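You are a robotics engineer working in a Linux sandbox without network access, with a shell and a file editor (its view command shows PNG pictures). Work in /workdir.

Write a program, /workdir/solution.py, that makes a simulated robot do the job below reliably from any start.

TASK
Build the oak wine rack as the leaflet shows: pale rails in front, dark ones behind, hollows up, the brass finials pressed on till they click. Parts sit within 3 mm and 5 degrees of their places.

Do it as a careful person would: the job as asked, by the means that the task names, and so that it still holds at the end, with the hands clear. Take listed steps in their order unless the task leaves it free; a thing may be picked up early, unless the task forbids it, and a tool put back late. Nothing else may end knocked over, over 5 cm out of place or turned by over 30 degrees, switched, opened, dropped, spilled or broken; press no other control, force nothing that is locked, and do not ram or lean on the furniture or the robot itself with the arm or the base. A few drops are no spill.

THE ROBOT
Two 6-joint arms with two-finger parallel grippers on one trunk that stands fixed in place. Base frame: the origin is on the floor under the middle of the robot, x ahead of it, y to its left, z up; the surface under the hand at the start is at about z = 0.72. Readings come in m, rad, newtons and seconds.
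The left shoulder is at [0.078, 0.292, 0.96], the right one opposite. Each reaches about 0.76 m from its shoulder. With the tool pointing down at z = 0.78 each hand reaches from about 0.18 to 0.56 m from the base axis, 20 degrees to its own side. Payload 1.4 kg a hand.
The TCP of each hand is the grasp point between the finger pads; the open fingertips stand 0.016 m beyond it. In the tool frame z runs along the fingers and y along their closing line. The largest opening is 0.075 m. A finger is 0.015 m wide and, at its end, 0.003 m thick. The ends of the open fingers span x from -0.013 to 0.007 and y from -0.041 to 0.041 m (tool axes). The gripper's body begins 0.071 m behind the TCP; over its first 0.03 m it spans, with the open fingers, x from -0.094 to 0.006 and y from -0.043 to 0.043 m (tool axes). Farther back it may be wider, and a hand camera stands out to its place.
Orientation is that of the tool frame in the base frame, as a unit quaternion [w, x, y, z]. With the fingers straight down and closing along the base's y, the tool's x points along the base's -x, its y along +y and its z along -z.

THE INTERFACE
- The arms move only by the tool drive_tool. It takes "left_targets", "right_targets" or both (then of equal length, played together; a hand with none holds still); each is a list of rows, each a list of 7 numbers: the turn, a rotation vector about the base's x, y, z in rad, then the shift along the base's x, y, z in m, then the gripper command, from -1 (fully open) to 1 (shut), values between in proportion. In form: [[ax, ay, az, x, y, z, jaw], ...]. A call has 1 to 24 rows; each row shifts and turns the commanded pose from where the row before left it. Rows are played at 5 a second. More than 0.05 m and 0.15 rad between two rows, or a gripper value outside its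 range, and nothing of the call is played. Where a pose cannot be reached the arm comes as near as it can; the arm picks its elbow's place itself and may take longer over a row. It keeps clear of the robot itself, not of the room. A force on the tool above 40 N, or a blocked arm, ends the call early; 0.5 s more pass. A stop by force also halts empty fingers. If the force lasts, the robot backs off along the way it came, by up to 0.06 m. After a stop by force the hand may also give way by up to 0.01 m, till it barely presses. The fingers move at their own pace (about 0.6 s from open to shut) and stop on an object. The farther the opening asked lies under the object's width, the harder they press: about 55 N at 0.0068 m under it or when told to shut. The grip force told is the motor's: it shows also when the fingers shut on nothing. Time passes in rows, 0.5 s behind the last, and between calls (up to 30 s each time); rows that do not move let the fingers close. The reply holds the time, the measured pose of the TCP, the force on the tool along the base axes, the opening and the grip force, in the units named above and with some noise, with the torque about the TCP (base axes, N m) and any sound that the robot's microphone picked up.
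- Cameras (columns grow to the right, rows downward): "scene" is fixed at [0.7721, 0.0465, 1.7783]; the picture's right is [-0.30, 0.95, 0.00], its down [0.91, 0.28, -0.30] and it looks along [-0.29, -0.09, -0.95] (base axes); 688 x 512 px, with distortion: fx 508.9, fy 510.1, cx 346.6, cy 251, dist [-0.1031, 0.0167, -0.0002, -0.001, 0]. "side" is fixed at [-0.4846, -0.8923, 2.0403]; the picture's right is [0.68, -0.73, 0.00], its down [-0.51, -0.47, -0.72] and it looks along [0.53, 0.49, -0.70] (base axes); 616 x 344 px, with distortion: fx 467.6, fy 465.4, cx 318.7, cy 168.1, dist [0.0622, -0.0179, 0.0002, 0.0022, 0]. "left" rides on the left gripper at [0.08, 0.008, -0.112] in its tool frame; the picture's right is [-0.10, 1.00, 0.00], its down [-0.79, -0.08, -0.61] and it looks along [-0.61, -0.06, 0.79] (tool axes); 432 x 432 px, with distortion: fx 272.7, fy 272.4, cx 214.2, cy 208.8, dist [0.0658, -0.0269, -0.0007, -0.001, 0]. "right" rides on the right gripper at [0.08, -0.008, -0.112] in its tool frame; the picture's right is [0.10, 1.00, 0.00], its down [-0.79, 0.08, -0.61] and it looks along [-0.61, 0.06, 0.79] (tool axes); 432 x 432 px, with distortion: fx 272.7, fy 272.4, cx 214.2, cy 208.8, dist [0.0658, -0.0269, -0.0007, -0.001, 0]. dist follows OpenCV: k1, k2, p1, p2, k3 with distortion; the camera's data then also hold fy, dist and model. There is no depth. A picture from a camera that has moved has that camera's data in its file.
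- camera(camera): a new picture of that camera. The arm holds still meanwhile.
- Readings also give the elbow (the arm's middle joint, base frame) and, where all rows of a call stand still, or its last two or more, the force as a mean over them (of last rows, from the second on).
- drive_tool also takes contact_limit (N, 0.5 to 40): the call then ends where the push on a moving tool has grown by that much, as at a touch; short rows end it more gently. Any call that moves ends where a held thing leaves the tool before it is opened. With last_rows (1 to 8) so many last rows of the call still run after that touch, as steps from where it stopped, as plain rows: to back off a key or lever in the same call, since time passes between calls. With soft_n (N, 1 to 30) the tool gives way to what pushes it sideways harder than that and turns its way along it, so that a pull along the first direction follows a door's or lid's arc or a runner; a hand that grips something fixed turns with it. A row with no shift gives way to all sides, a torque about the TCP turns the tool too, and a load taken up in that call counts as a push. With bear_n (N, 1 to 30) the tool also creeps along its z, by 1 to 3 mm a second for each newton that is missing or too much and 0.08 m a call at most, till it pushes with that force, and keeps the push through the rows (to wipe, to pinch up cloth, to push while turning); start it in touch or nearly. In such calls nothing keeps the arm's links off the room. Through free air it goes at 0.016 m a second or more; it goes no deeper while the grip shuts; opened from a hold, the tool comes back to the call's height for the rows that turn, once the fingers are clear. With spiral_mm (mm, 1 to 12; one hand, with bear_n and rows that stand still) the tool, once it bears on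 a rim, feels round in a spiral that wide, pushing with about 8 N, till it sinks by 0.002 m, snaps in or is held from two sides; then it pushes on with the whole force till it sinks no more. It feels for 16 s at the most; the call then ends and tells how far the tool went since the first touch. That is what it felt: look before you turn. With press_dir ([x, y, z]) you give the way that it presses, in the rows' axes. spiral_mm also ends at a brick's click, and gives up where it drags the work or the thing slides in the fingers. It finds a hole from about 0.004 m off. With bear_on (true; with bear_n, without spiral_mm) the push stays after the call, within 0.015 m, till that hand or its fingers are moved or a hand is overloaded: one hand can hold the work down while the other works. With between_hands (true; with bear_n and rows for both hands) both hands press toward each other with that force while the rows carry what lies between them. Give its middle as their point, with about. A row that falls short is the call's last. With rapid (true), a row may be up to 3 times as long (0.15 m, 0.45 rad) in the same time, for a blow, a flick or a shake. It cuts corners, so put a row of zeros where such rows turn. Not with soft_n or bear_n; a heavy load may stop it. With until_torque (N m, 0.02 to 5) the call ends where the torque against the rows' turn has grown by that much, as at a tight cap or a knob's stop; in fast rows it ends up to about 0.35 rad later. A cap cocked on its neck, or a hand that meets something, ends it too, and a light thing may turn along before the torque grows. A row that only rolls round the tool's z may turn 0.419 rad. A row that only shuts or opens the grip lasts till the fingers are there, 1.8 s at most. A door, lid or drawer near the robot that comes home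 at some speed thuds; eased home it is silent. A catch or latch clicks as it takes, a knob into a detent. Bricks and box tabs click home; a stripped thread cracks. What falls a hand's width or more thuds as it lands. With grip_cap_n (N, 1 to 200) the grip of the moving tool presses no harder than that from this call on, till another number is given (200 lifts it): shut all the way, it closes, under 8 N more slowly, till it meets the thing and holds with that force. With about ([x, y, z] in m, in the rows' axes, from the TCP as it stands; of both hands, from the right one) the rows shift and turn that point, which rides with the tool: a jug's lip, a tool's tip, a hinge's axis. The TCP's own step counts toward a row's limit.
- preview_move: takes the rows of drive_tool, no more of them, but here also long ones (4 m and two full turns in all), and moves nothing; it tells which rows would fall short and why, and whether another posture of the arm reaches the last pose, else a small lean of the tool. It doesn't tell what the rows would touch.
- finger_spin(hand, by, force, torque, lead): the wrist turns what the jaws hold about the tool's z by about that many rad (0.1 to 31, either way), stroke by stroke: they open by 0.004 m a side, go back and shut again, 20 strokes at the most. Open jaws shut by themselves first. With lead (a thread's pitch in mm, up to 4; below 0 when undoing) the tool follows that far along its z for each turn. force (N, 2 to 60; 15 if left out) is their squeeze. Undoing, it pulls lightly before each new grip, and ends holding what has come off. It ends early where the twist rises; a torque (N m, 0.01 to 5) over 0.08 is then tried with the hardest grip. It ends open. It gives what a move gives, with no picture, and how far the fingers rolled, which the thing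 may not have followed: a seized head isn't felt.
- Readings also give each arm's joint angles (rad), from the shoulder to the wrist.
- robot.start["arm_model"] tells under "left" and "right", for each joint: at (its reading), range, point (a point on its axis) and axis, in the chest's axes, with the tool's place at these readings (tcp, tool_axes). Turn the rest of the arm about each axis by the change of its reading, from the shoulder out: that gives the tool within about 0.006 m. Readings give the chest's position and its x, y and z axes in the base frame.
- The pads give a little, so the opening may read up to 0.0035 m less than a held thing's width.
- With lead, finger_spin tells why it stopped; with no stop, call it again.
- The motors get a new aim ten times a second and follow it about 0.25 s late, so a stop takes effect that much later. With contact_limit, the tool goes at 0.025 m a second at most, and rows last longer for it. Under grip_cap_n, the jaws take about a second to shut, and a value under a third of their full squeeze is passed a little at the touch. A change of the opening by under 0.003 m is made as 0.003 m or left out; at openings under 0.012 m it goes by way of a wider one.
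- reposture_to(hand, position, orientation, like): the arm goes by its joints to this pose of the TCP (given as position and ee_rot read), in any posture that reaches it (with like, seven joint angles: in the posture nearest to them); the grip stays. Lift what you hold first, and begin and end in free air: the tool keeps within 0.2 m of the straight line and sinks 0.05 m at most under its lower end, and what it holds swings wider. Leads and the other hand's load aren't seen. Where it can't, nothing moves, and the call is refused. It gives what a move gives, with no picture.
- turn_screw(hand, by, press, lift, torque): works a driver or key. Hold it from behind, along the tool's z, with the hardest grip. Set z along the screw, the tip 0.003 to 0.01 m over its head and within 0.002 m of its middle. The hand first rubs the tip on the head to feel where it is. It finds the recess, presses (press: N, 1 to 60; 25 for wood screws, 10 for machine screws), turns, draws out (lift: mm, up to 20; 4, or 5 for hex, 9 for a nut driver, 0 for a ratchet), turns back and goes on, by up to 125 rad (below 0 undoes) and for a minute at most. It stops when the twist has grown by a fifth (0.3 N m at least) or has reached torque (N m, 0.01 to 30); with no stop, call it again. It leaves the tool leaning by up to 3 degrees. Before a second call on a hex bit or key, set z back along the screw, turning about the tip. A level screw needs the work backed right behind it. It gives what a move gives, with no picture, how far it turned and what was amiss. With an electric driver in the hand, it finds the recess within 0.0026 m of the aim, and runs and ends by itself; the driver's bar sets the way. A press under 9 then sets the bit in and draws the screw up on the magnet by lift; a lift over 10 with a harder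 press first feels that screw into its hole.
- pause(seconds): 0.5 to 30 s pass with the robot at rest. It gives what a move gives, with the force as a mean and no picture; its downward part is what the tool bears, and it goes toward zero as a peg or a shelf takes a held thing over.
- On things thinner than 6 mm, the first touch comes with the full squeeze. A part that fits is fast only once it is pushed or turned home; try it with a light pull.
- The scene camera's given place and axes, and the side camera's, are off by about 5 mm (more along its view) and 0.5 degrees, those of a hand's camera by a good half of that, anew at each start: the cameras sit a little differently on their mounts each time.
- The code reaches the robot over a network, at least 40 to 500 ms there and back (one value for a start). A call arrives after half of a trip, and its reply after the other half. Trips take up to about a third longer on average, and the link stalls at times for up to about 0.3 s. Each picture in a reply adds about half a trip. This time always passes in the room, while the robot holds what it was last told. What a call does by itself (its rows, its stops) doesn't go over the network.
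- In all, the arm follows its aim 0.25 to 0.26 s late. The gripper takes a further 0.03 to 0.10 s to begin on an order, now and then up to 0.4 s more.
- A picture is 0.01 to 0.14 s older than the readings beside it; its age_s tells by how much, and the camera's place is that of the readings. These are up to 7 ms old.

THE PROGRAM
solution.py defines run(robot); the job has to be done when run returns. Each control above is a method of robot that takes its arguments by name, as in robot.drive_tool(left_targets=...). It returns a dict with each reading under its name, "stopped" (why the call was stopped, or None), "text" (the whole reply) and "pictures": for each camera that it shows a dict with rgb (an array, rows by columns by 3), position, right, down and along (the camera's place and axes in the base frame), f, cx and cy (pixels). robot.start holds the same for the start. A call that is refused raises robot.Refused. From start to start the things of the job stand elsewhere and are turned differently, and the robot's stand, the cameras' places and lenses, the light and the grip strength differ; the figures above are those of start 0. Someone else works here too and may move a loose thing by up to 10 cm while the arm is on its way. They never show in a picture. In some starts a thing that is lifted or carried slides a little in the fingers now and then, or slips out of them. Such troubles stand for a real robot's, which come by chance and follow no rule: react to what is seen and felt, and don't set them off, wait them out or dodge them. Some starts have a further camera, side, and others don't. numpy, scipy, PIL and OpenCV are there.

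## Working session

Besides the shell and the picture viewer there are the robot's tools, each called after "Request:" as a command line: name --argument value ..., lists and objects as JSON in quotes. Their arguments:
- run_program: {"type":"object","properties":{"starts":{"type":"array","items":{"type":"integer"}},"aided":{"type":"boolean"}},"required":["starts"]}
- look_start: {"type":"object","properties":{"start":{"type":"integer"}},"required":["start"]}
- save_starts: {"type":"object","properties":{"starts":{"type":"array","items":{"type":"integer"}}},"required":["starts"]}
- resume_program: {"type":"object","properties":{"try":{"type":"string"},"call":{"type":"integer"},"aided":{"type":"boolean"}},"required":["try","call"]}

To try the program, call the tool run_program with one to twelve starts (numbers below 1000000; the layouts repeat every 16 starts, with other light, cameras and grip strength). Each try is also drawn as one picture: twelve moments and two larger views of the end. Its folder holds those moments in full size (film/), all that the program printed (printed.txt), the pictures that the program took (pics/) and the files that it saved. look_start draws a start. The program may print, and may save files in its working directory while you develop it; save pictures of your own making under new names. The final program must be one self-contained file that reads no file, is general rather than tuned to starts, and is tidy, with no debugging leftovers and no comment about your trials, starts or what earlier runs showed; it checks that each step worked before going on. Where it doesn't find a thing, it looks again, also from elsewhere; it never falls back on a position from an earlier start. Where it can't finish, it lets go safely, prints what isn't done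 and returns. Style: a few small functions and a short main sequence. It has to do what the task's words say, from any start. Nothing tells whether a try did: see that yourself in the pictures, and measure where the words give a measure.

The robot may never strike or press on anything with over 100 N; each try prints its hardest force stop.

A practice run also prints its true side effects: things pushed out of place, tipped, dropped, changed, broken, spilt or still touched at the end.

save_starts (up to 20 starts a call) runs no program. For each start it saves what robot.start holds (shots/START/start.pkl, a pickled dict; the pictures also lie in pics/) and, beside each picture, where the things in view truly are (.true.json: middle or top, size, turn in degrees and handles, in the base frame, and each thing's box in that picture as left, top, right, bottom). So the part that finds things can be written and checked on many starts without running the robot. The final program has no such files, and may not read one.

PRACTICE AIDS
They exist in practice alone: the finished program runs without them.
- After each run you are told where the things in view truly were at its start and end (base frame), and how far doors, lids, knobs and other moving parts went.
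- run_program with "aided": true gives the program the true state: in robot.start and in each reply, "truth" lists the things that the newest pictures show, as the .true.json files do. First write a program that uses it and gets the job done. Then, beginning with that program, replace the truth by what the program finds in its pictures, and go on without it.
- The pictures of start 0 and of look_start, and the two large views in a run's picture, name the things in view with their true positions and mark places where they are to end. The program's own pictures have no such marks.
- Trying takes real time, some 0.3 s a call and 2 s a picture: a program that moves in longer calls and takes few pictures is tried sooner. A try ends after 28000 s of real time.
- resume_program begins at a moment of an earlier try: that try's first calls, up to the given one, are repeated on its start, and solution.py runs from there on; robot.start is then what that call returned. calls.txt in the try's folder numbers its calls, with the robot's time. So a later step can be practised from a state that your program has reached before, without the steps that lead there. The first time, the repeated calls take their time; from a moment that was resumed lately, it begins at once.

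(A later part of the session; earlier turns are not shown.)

View /workdir/v/a.jpg

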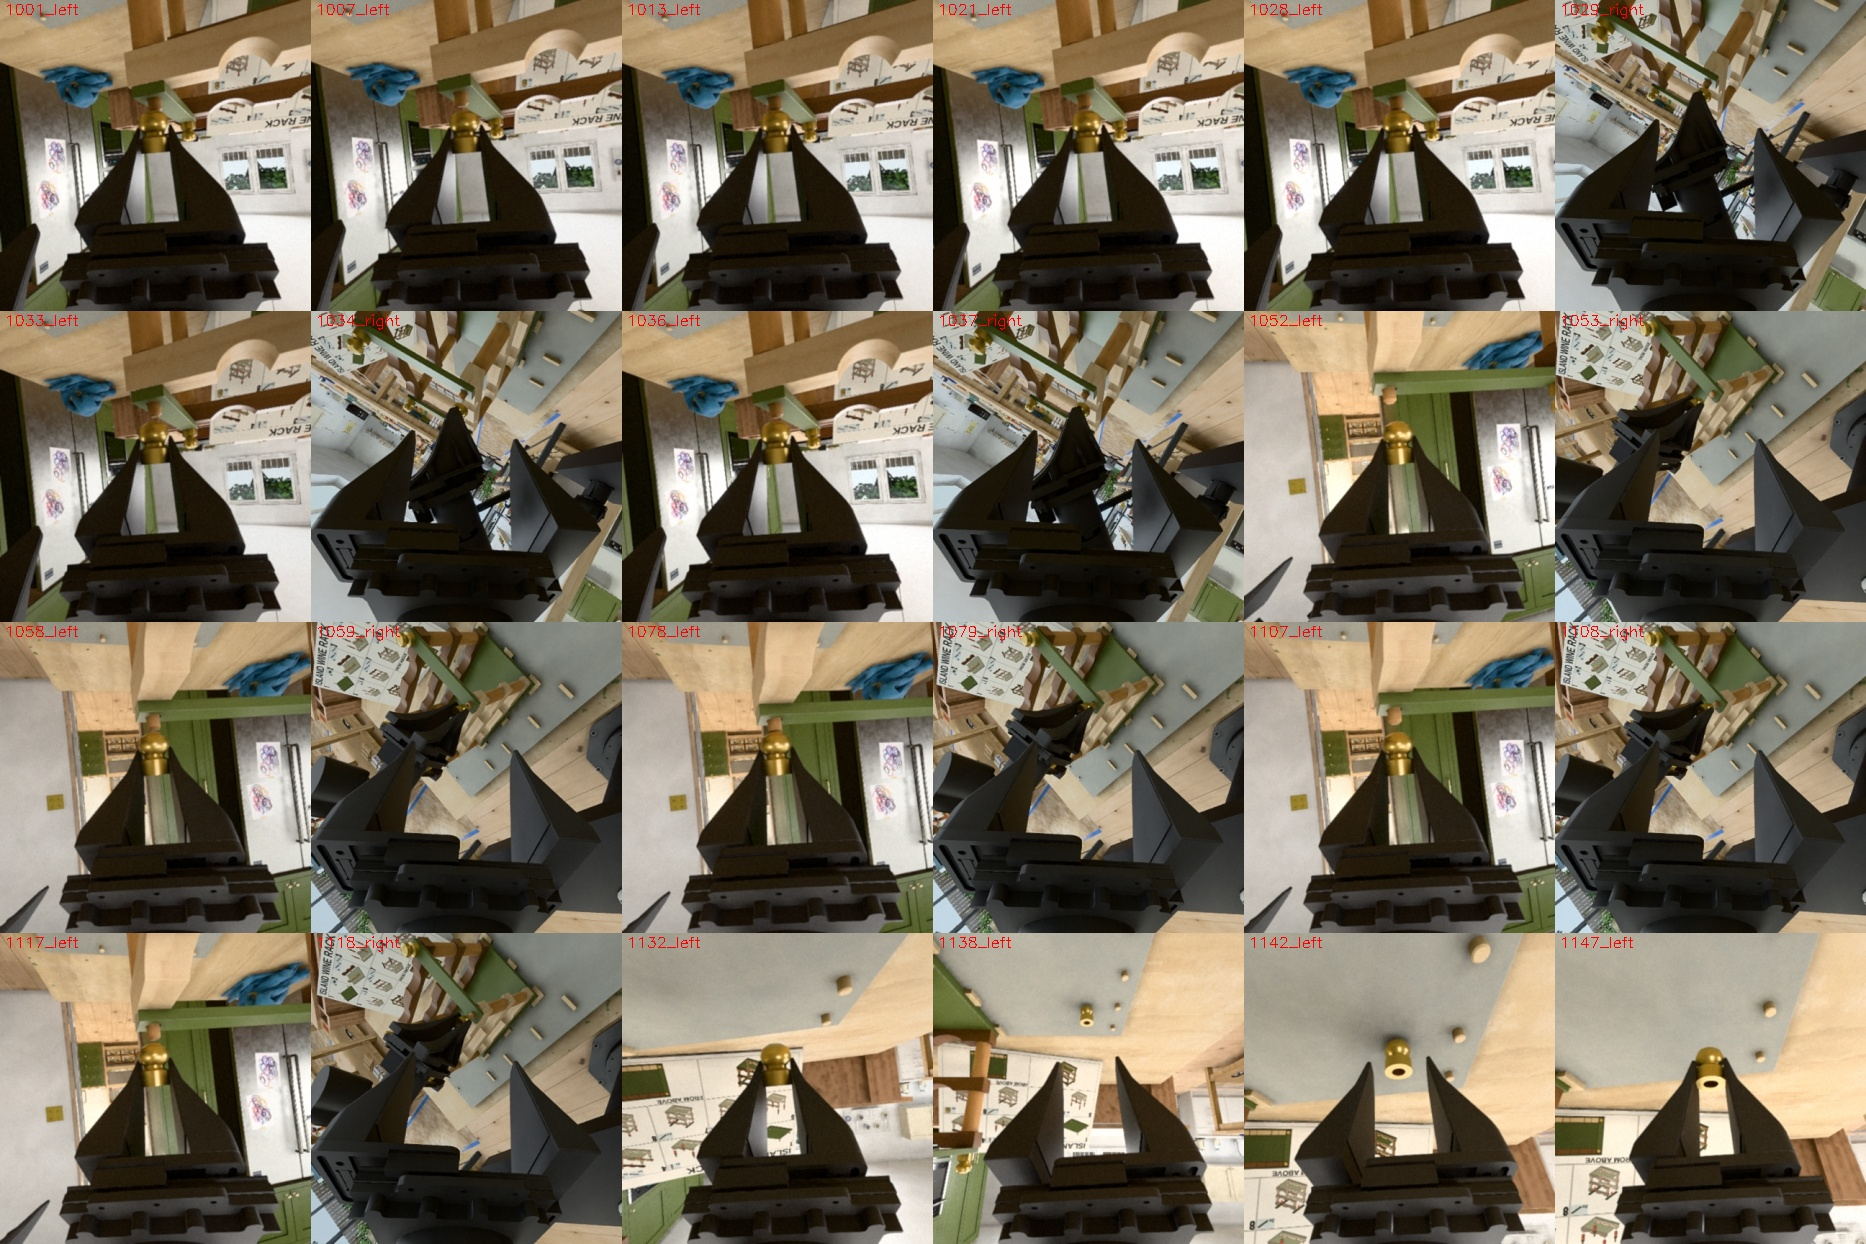

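```bash
cd /workdir && wc -l src/* && cat src/h_search.py src/i_plan.py
```

```text
    71 src/a_geom.py
   224 src/b_shapes.py
   194 src/c_vision.py
   129 src/d_belief.py
    44 src/e_kit.py
    97 src/f_body.py
   122 src/g_arm.py
   285 src/h_rig.py
   242 src/h_search.py
   164 src/i_plan.py
   289 src/j_skills.py
   318 src/k_job.py
  2179 total
# ---------------------------------------------------------------- finding things

CELL = 3 * MM
GRID = np.moveaxis(np.mgrid[-0.4:0.4:CELL, -0.7:0.7:CELL, 0:1][..., 0], 0, -1)
TO_TINT = np.array([[1 / 3, 1 / 3, 1 / 3], [1, -1, 0], [0, 1, -1]], np.float32)
TINTS = {"grey": [(1.0, 0.0, 0.0), (0.3, 0.02, 0.02)], "green": [(0.64, -0.068, 0.24), (0.22, 0.02, 0.07)],
         "pale": [(1.15, 0.178, 0.192), (0.34, 0.028, 0.03)], "dark": [(0.57, 0.209, 0.169), (0.23, 0.045, 0.05)],
         "oak": [(0.68, 0.281, 0.307), (0.24, 0.045, 0.05)], "brass": [(0.76, 0.171, 0.425), (0.35, 0.05, 0.11)]}
RAIL_RESTS = {0: [0], 90: [0, 180], 180: [0]}
RESTS = {"dark rail": RAIL_RESTS, "pale rail": RAIL_RESTS, "post": {0: [0], 90: [0, 180]}, "tie": {0: [0], 90: [0]},
         "finial": {0: [0], 90: range(0, 360, 45), 180: [0]}}
ROLLS = {"dark rail": range(0, 360, 45), "pale rail": range(0, 360, 45), "tie": range(0, 180, 30)}


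def off_mat(points):
    """How far points in the base's frame lie beyond the mat's edge."""
    return (np.abs(points[..., :2] + [0.045, 0]) - [0.165, 0.374]).max(-1)


def density(tint, usual, deviation):
    return (1 + (((tint - usual) / deviation) ** 2).sum(-1) / 8) ** -5.5 / np.prod(deviation)


def likenesses(view, base):
    """How likely each pixel has each colour of the kit; the mat tells the light's tint, the table the background."""
    eye, shown = apply(inv(base.pose), view.pose[:3, 3]), view.free > 0
    rays = view.rays(np.argwhere(view.free >= 0)[:, ::-1] * 1.0).reshape(view.rgb.shape) @ base.pose[:3, :3]
    outside = off_mat(eye + rays * eye[2] / np.maximum(-rays[..., 2:], 0.01))
    rgb = cv2.GaussianBlur(view.rgb.astype(np.float32), (0, 0), 0.7)
    mat = np.vstack([rgb[shown & (outside < 0)], PALETTE["grey"]])
    warmth = (mat[:, 0] - mat[:, 2]) / (mat.mean(1) + 30)
    tint = rgb / np.median(mat[warmth < np.percentile(warmth, 12) + 0.05], 0) @ TO_TINT.T
    table = np.vstack([tint[shown & (0.02 < outside) & (outside < 0.12)], TINTS["grey"][0]])
    usual = np.median(table, 0)
    background = density(tint, usual, np.median(np.abs(table - usual), 0) + (0.1, 0.02, 0.02)) * (outside > 0)
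    densities = {colour: density(tint, *TINTS[colour]) for colour in TINTS}
    total = sum(densities.values()) + background + 10
    return {colour: (share / total).astype(np.float32) for colour, share in densities.items()}


class Record(View):
    """A view that is kept for the search, with its camera fixed where it was."""

    def __init__(self, view, base):
        vars(self).update(vars(view), camera=self, likeness=likenesses(view, base), clue=None)
        self.free = cv2.erode(view.free, np.ones((9, 9)))

    def motion(self):
        return 0

    def seek(self, shape, known):
        """Mark the pixels that may show an unknown thing of this shape's colour, and those that can tell at all."""
        colour = shape.solids[0].colour
        telling = np.pad(self.blot(self.free.astype(np.float32), known, colour)[1:-1, 1:-1], 1)
        self.clue = np.dstack([self.likeness[colour] * telling, telling])

    def sharpness(self, shape, T):
        """How large and how fully it would show a shape."""
        points = apply(T, spine(shape, 0.01))
        return self.shows(self.project(points)).mean() ** 2 / np.linalg.norm(points.mean(0) - self.pose[:3, 3])


def scan(view, likeness, points, yaws, around, width):
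    """Poses near a place at which the points, turned by some yaw, lie on patches of that width; the best first."""
    cells = GRID + around

    @functools.lru_cache(None)
    def layer(height):
        pixels = view.project(cells.reshape(-1, 3) + Z * height)
        image = view.sample(likeness, pixels.reshape(*cells.shape[:2], 2))
        image *= view.shows(pixels, 0).reshape(image.shape)
        return cv2.GaussianBlur(image, (0, 0), 1.7) - cv2.GaussianBlur(image, (0, 0), width / CELL)

    scores = np.array([sum(np.roll(layer(round(z, 3)), (-round(x / CELL), -round(y / CELL)), (0, 1))
                           for x, y, z in points @ turn(Z * yaw).T) for yaw in yaws]) / len(points)
    best = scores.max(0)
    peaks = np.argwhere((best >= cv2.dilate(best, np.ones((11, 11)))) & (best > 0.1))
    peaks = peaks[np.argsort(-best[tuple(peaks.T)])]
    return [pose(cells[i, j], turn(Z * yaws[scores[:, i, j].argmax()])) for i, j in peaks]


def find_base(rig, view):
    """Find the base board by its colour and fit the mat round it; it then fixes the frame for all else."""
    red, green, blue = np.moveaxis(view.rgb.astype(np.float32), 2, 0)
    greenness = np.clip(20 * (green - np.maximum(red, blue)) / (green + 30), 0, 1)
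    points = np.array(list(itertools.product(np.linspace(-92, 92, 9), np.linspace(-117, 117, 11), [16]))) * MM
    for T in scan(view, greenness, points, np.arange(-60, 61, 2) * DEG, WORKPLACE, 0.15)[:3]:
        rig.base.reset(T, spread([5 * MM, 5 * MM, 0], [0, 0, 1.5 * DEG]))
        if (support(best_fit(rig.belief, [view], [rig.base], doubts=[(rig.base.slot, RESTING)])) or 0) > 0.55:
            rig.belief.fix(rig.base.slot)
            return True
    return False


def at_rest(shape, tilt):
    """The pose of a shape that lies on level ground with its middle over the origin, tipped about its x."""
    T = pose(R=turn(X * tilt * DEG)) @ pose(-shape.bounds.mean(0))
    return raised(T, -apply(T, shape.bounds)[:, 2].min())


def floor_under(rig, shape, T):
    """The height of the highest of table, mat and board under a shape."""
    points = apply(T, spine(shape, 0.004)) * [1, 1, 0] + 2 * Z
    return max(2 - min(cast([rig.base], point, -Z[None])[0][0] for point in points), rig.base.pose[2, 3] - 0.018)


def within_reach(rig, T):
    """Whether a place lies over the table, near enough for a hand."""
    far = min(np.linalg.norm(T[:3, 3] - arm.foot[:3, 3]) for arm in rig.arms)
    return far < 0.75 and apply(inv(rig.base.pose), T[:3, 3])[0] > -0.245


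def plausible(rig, shape, T):
    """Whether a part could lie there: within reach, on something and not in it."""
    skin, bones = apply(T, shape.skin), apply(T, np.vstack([shape.edges[::4, :3], spine(shape, 0.01)]))
    ground = skin[:, 2].min() - rig.base.pose[2, 3] + 0.018
    borne = -0.01 < ground and min(ground, clearance(rig.known(), skin)) < 0.01
    return within_reach(rig, T) and borne and clearance(rig.known(), bones) > -0.004


def patches(rig, record, kind, count):
    """Rough poses in which a part would cover unexplained patches of its colour."""
    shape, eye, origin, found = SHAPES[kind], record.pose[:3, 3], rig.base.pose[:3, 3], []
    for tilt in (0, 90) if kind == "post" else (0,):
        points = apply(at_rest(shape, tilt), spine(shape, 0.022))
        yaws = np.arange(0, np.pi, CELL / (np.abs(points[:, :2]).max() + 0.001))
        peaks = (T @ at_rest(shape, tilt) for T in scan(record, record.clue[..., 0], points, yaws, origin, 0.02))
        for T in itertools.islice((T for T in peaks if within_reach(rig, T)), count):
            rise = floor_under(rig, shape, T) - origin[2]
            found.append(pose((eye - T[:3, 3]) * rise / (eye[2] - T[2, 3])) @ T)
    return found


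def fullness(records, shape, poses):
    """For each pose, how much of the shape would lie on its colour, as far as the pictures can tell."""
    points = carry(poses, shape.skin[::len(shape.skin) // 40 + 1])
    clues = sum(record.sample(record.clue, record.project(points).reshape(len(poses), -1, 2)) for record in records)
    return clues[..., 0].mean(1) / (clues[..., 1].mean(1) + 0.5)


def resting_ways(rig, kind, T):
    """The poses in which a part can rest on level ground at about this place."""
    shape = SHAPES[kind]
    x, y, _ = apply(T, shape.bounds.mean(0))
    ground = pose([x, y, floor_under(rig, shape, T)], turn(Z * np.arctan2(T[1, 0], T[0, 0])))
    return [ground @ pose(R=turn(Z * yaw * DEG)) @ at_rest(shape, tilt)
            for tilt, yaws in RESTS[kind].items() for yaw in yaws]


def swung(shape, T, angle):
    """A pose turned about the shape's middle, in its own axes."""
    middle = pose(shape.bounds.mean(0))
    return T @ middle @ pose(R=turn(angle)) @ inv(middle)


def tipped_ways(kind, T):
    """Poses in which a part that seems to rest here would be tipped a little, as over the mat's edge."""
    shape = SHAPES[kind]
    sizes = np.ptp(shape.bounds, axis=0)
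    axes = np.eye(3)[np.argsort(np.abs(T[2, :3]))[:2]]
    return [T] + [swung(shape, T, sign * axis * min(0.35, 0.022 / (sizes * (1 - axis)).max()))
                  for axis in axes for sign in (1, -1)]


def leaning_ways(rig, kind, T):
    """Poses round this one, at any height and slant, in which a part would match its colour in all pictures."""
    shape, poses = SHAPES[kind], T[None]
    longest = np.ptp(shape.bounds, axis=0).argmax()
    sight, swing = unit(rig.records[-1].pose[:3, 3] - T[:3, 3]), 0.04 / np.abs(shape.bounds).max()
    for size in (1, 0.7, 0.5, 0.3, 0.2, 0.1, 0.05):
        noise, more = rig.random.normal(size=(1200, 7)) * size, poses[np.arange(1200) % len(poses)]
        more[:, :3, 3] += 0.015 * noise[:, :3] + 0.04 * noise[:, 6:] * sight
        more[:, :3, :3] = Rotation.from_rotvec(swing * noise[:, 3:6]).as_matrix() @ more[:, :3, :3]
        poses = np.vstack([poses, more[more[:, 2, 3] > TABLE - 0.01]])
        broadside = np.linalg.norm(np.cross(poses[:, :3, longest], sight), axis=1)
        poses = poses[np.argsort(-fullness(best_records(rig, shape, poses[0], 5), shape, poses) * broadside)[:20]]
    return [swung(shape, poses[0], X * roll * DEG) for roll in ROLLS.get(kind, (0, 180))]


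def best_records(rig, shape, T, count):
    return sorted(rig.records, key=lambda record: -record.sharpness(shape, T))[:count]


def fit_alone(part, views, known):
    """Fit one part among the known things; returns how well its edges agree."""
    edges = fit(part.belief, views, lambda view, _: Edges(view, [part], 2, known), (7, 4, 2.5, 2))
    weights = [np.where(e.shading, 0.5, 1) * min(1, 60 / (len(e.shading) + 1)) for e in edges]
    return sum(e.hits() @ weight for e, weight in zip(edges, weights)) / (sum(map(np.sum, weights)) + 4)


@dataclass
class Finding:
    pose: np.ndarray
    doubt: np.ndarray
    agreement: float
    score: float


def try_pose(rig, kind, T, resting):
    """Fit a part to the best pictures from a guessed pose; the likelier ways to lie score a little higher."""
    shape = SHAPES[kind]
    swing = min(0.3, 4 * MM / np.abs(shape.bounds).max())
    doubt = spread([3 * MM, 3 * MM, 0.3 * MM], [0.003, 0.003, swing])
    if not resting:
        doubt = spread(3 * MM, [0.2 if kind in ROLLS else swing, swing, swing], T[:3, :3])
    part, records = Frame(Belief(1), T, doubt, None, kind, shape), best_records(rig, shape, T, 3)
    agreement = fit_alone(part, records, rig.known())
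    agreement *= min(1, fullness(records, shape, part.pose[None])[0] / 0.25)
    return Finding(part.pose, doubt, agreement, agreement + resting * (0.06 + 0.04 * (T[2, 2] > 0.9)))


def examine(rig, kind, T):
    """The best way for a part to rest at about this pose and, unless that is convincing, to lean there."""
    found = [max((try_pose(rig, kind, way, True) for way in resting_ways(rig, kind, T)), key=score_of)]
    if found[0].agreement < 0.78 and len(rig.records) > 1:
        ways = leaning_ways(rig, kind, T) + tipped_ways(kind, found[0].pose)
        found.append(max((try_pose(rig, kind, way, False) for way in ways), key=score_of))
    return found


def find_parts(rig, view, kind):
    """Settle anew where the lost parts of a kind lie, and the unchecked ones that the newest picture shows."""
    shape, newest = SHAPES[kind], rig.records[-1]
    doubted = [part for part in rig.unchecked if part.kind == kind and newest.sharpness(shape, part.pose) > 1]
    lost = [part for part in rig.lost if part.kind == kind]
    if not doubted + lost:
        return
    newest.seek(shape, rig.known())
    spots = patches(rig, newest, kind, len(lost) + 1) + [part.pose for part in doubted]
    for part in doubted:
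        rig.lose(part)
    for record in rig.records:
        record.seek(shape, rig.known())
    findings = sorted((found for T in spots for found in examine(rig, kind, T)), key=score_of, reverse=True)
    fitting = (found for found in findings if found.agreement > 0.55 and plausible(rig, shape, found.pose))
    for part, found in zip(doubted + lost, fitting):
        part.reset(found.pose, found.doubt)
        fit_alone(part, [view], rig.known())
        rig.lost.remove(part)
        rig.parts.append(part)
        if len(rig.records) < 2 or max(record.sharpness(shape, part.pose) for record in rig.records) < 2:
            rig.unchecked.append(part)
# ---------------------------------------------------------------- choosing grips

SPARES = (0.02, 0.014, 0.008)


@dataclass(eq=False)
class Grip:
    """A way to hold a part: the tool's pose in the part's frame."""
    tool: np.ndarray
    width: float
    cost: float = 0.0
    pickable: bool = True
    spare: float = SPARES[0]

    @property
    def opening(self):
        return self.width + (self.spare if self.pickable else 0.012)


def grips_about(closing, ahead, point, width, inset=0, back=0, cost=0, pickable=True):
    """Grips that close along one line, turned about it in steps; the TCP is inset towards a face, or set back."""
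    grips = []
    for angle, flip in itertools.product(np.arange(0, 360, 7.5) * DEG, (1, -1)):
        z = turn(closing * angle) @ ahead
        place = np.array(point) - inset * unit(ahead * (z @ ahead)) - back * z
        axes = np.array([np.cross(flip * closing, z), flip * closing, z]).T
        grips.append(Grip(pose(place * MM, axes), width * MM, cost, pickable))
    return grips


def all_grips(kind, awkward):
    """The usual grips and, for parts that lie awkwardly, some shallower ones."""
    if kind == "post":
        return [grip for z, back in ((8, 0), (22, 0), (15, 10)) + ((27, 11), (0, 11), (-14, 11), (-26, 11)) * awkward
                for grip in grips_about(Y, -Z, (0, 0, z), 24, back=back, cost=back / 20)]
    if kind == "finial":
        return [grip for back, cost in ((9.5, 0), (12, 0.3))
                for grip in grips_about(Y, -Z, (0, 0, -1), 21, back=back, cost=cost)
                + grips_about(Z, X, (0, 0, -1), 28, back=back, cost=cost + 1)[:2]]
    if kind == "tie":
        return [grip for x in (0, 25, 60) for grip in grips_about(Y, -Z, (x, 0, 0), 24, 8, cost=x / 100)
                + (grips_about(Y, -Z, (x, 0, 0), 24, 14) + grips_about(Z, Y, (x, 0, 0), 8, 9)) * awkward]
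    grips, slant = [], unit(Y + Z)
    for x in (0, 90) + (-90, 113, -113) * awkward:
        grips += grips_about(Y, -Z, (x, 0, 0), 24, 9 + 4 * awkward, cost=abs(x) / 200)
        grips += grips_about(Z, Y, (x, 0, 0), 24, 6 + 7 * awkward, cost=abs(x) / 200 + 0.1)
    for x in (-90, 0, 90):
        grips += grips_about(slant, np.cross(slant, X), (x, 0, 0), 34, 5, cost=abs(x) / 200 + 0.1, pickable=False)
    return grips


def hand_room(grip, opening, thing, backs=(0, 0.02, 0.04)):
    hand = hand_points(round(opening / MM))
    tools = np.array([grip.tool @ pose(-back * Z) for back in backs])
    return clearance([thing], carry(tools, hand[:, :3]), np.tile(hand[:, 3], len(backs)))


@functools.lru_cache(None)
def grips_of(kind, spare):
    """The grips in which the hand itself stays clear of the part, opened so much wider than that."""
    part, grips = Thing(kind, SHAPES[kind]), all_grips(kind, spare < SPARES[0])
    return [replace(grip, spare=spare) for grip in grips if hand_room(grip, grip.opening, part) > 0.0055]


@functools.lru_cache(None)
def twins(kind):
    """The turns that leave a part as it was."""
    if kind in ("post", "finial"):
        return np.array([pose(R=turn(Z * angle * DEG)) for angle in range(0, 360, 15)])
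    return np.array([pose(R=turn(axis * np.pi)) for axis in ((0 * Z, Z, X, Y) if kind == "tie" else (0 * Z, Z))])


def raised(T, height):
    return pose(Z * height) @ T


def backed(T, distance):
    return T @ pose(-Z * distance)


@dataclass
class Hold:
    """An arm with a grip on a part somewhere, and how well that suits; the tool's pose is part @ twin @ grip."""
    arm: Arm
    grip: Grip
    twin: np.ndarray
    cost: float
    short: float = 0.0

    @property
    def tool(self):
        return self.twin @ self.grip.tool


def tightness(room, grip):
    least = np.interp(grip.spare, SPARES[::-1], (-0.002, 0.001, 0.0025))
    return np.inf if room < least else (max(0.012 - room, 0) / 0.012) ** 2


def holds(arm, kind, grips, place, rise, things, shorts=(0.0,)):
    """For each grip that allows it, the best way to have it on a part at place, to lift that and to back off."""
    if not grips:
        return []
    tools = place @ twins(kind) @ np.array([grip.tool for grip in grips])[:, None]
    stages = [tools, backed(tools, 0.02), backed(tools, 0.045), raised(tools, rise / 2), raised(tools, rise)]
    stages = np.stack(stages, 2)
    q = arm.joints_for(stages)
    costs, found = arm.effort(q), []
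    for i, grip in enumerate(grips):
        best = Hold(arm, grip, None, np.inf)
        for k, short in itertools.product(np.argsort(costs[i]), shorts):
            cost = costs[i, k] + (0.3 + 12 * short) * bool(short)
            if cost < best.cost - 0.03:
                rows = arm.joints_for(np.r_[raised(stages[i, k, :3], short), stages[i, k, 3:]]) if short else q[i, k]
                cost += tightness(arm.room(rows, grip.opening, things), grip)
                best = min(best, Hold(arm, grip, twins(kind)[k], cost, short), key=cost_of)
        found += [best] * bool(best.cost < np.inf)
    return sorted(found, key=cost_of)


@dataclass
class Meeting:
    """Where the giver brings a part, as joint angles, and how the other hand takes it there."""
    q: np.ndarray
    take: Hold
    cost: float


@functools.lru_cache(None)
def middle_poses():
    """Many tool poses in front of the robot."""
    random = np.random.default_rng(0)
    poses = np.tile(np.eye(4), (24000, 1, 1))
    poses[:, :3, :3] = Rotation.from_quat(random.normal(size=(len(poses), 4))).as_matrix()
    poses[:, :3, 3] = random.uniform([0.22, -0.25, TABLE + 0.08], [0.55, 0.25, TABLE + 0.42], (len(poses), 3))
    return poses


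def hands_apart(grip, other):
    """Whether one hand can take a part by a grip while the other holds it."""
    jaws = Thing("jaws", jaw_shape(round(other.opening / MM)), other.tool, 0.02)
    return hand_room(grip, grip.opening, jaws) > 0.012


def find_meeting(rig, giver, grip, kind, offers, things):
    """The best way to pass a part from this grip to one of the other arm's holds, or None."""
    taker, tools = rig.other(giver), middle_poses()
    tools = tools[margin(giver.joints_for(tools)) > 0.15]
    giving, places = giver.joints_for(np.stack([tools, backed(tools, 0.045)], 1)), tools @ inv(grip.tool)
    ease = giver.effort(giving) + 2 * (places[:, 2, 3] - TABLE) + 0.5 * (1 - np.abs(places[:, 2, 2]))
    ease += 8 * np.maximum(-0.18 - apply(inv(rig.base.pose), places[:, :3, 3])[:, 0], 0)
    takes = (Hold(taker, offer.grip, twin, offer.cost + offer.grip.cost)
             for offer in offers if offer.arm is taker for twin in twins(kind)[:4])
    options = []
    for take in itertools.islice((take for take in takes if hands_apart(Grip(take.tool, take.grip.width), grip)), 14):
        taking = taker.joints_for(np.stack([places @ take.tool, backed(places @ take.tool, 0.045)], 1))
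        costs = take.cost + ease + taker.effort(taking)
        options += [(costs[k], k, taking[k], take) for k in np.argsort(costs)[:60] if costs[k] < np.inf]
    for cost, k, taking, take in sorted(options, key=first):
        if (clearance(things, apply(places[k], SHAPES[kind].skin), 0.02) > 0.01
                and taker.room(taking, take.grip.opening, things + giver.bulk(giving[k, 0])) > 0.015
                and giver.room(giving[k], grip.opening, things + taker.bulk(taking[0])) > 0.015):
            return Meeting(giving[k, 0], take, cost + 1)
    return None
```

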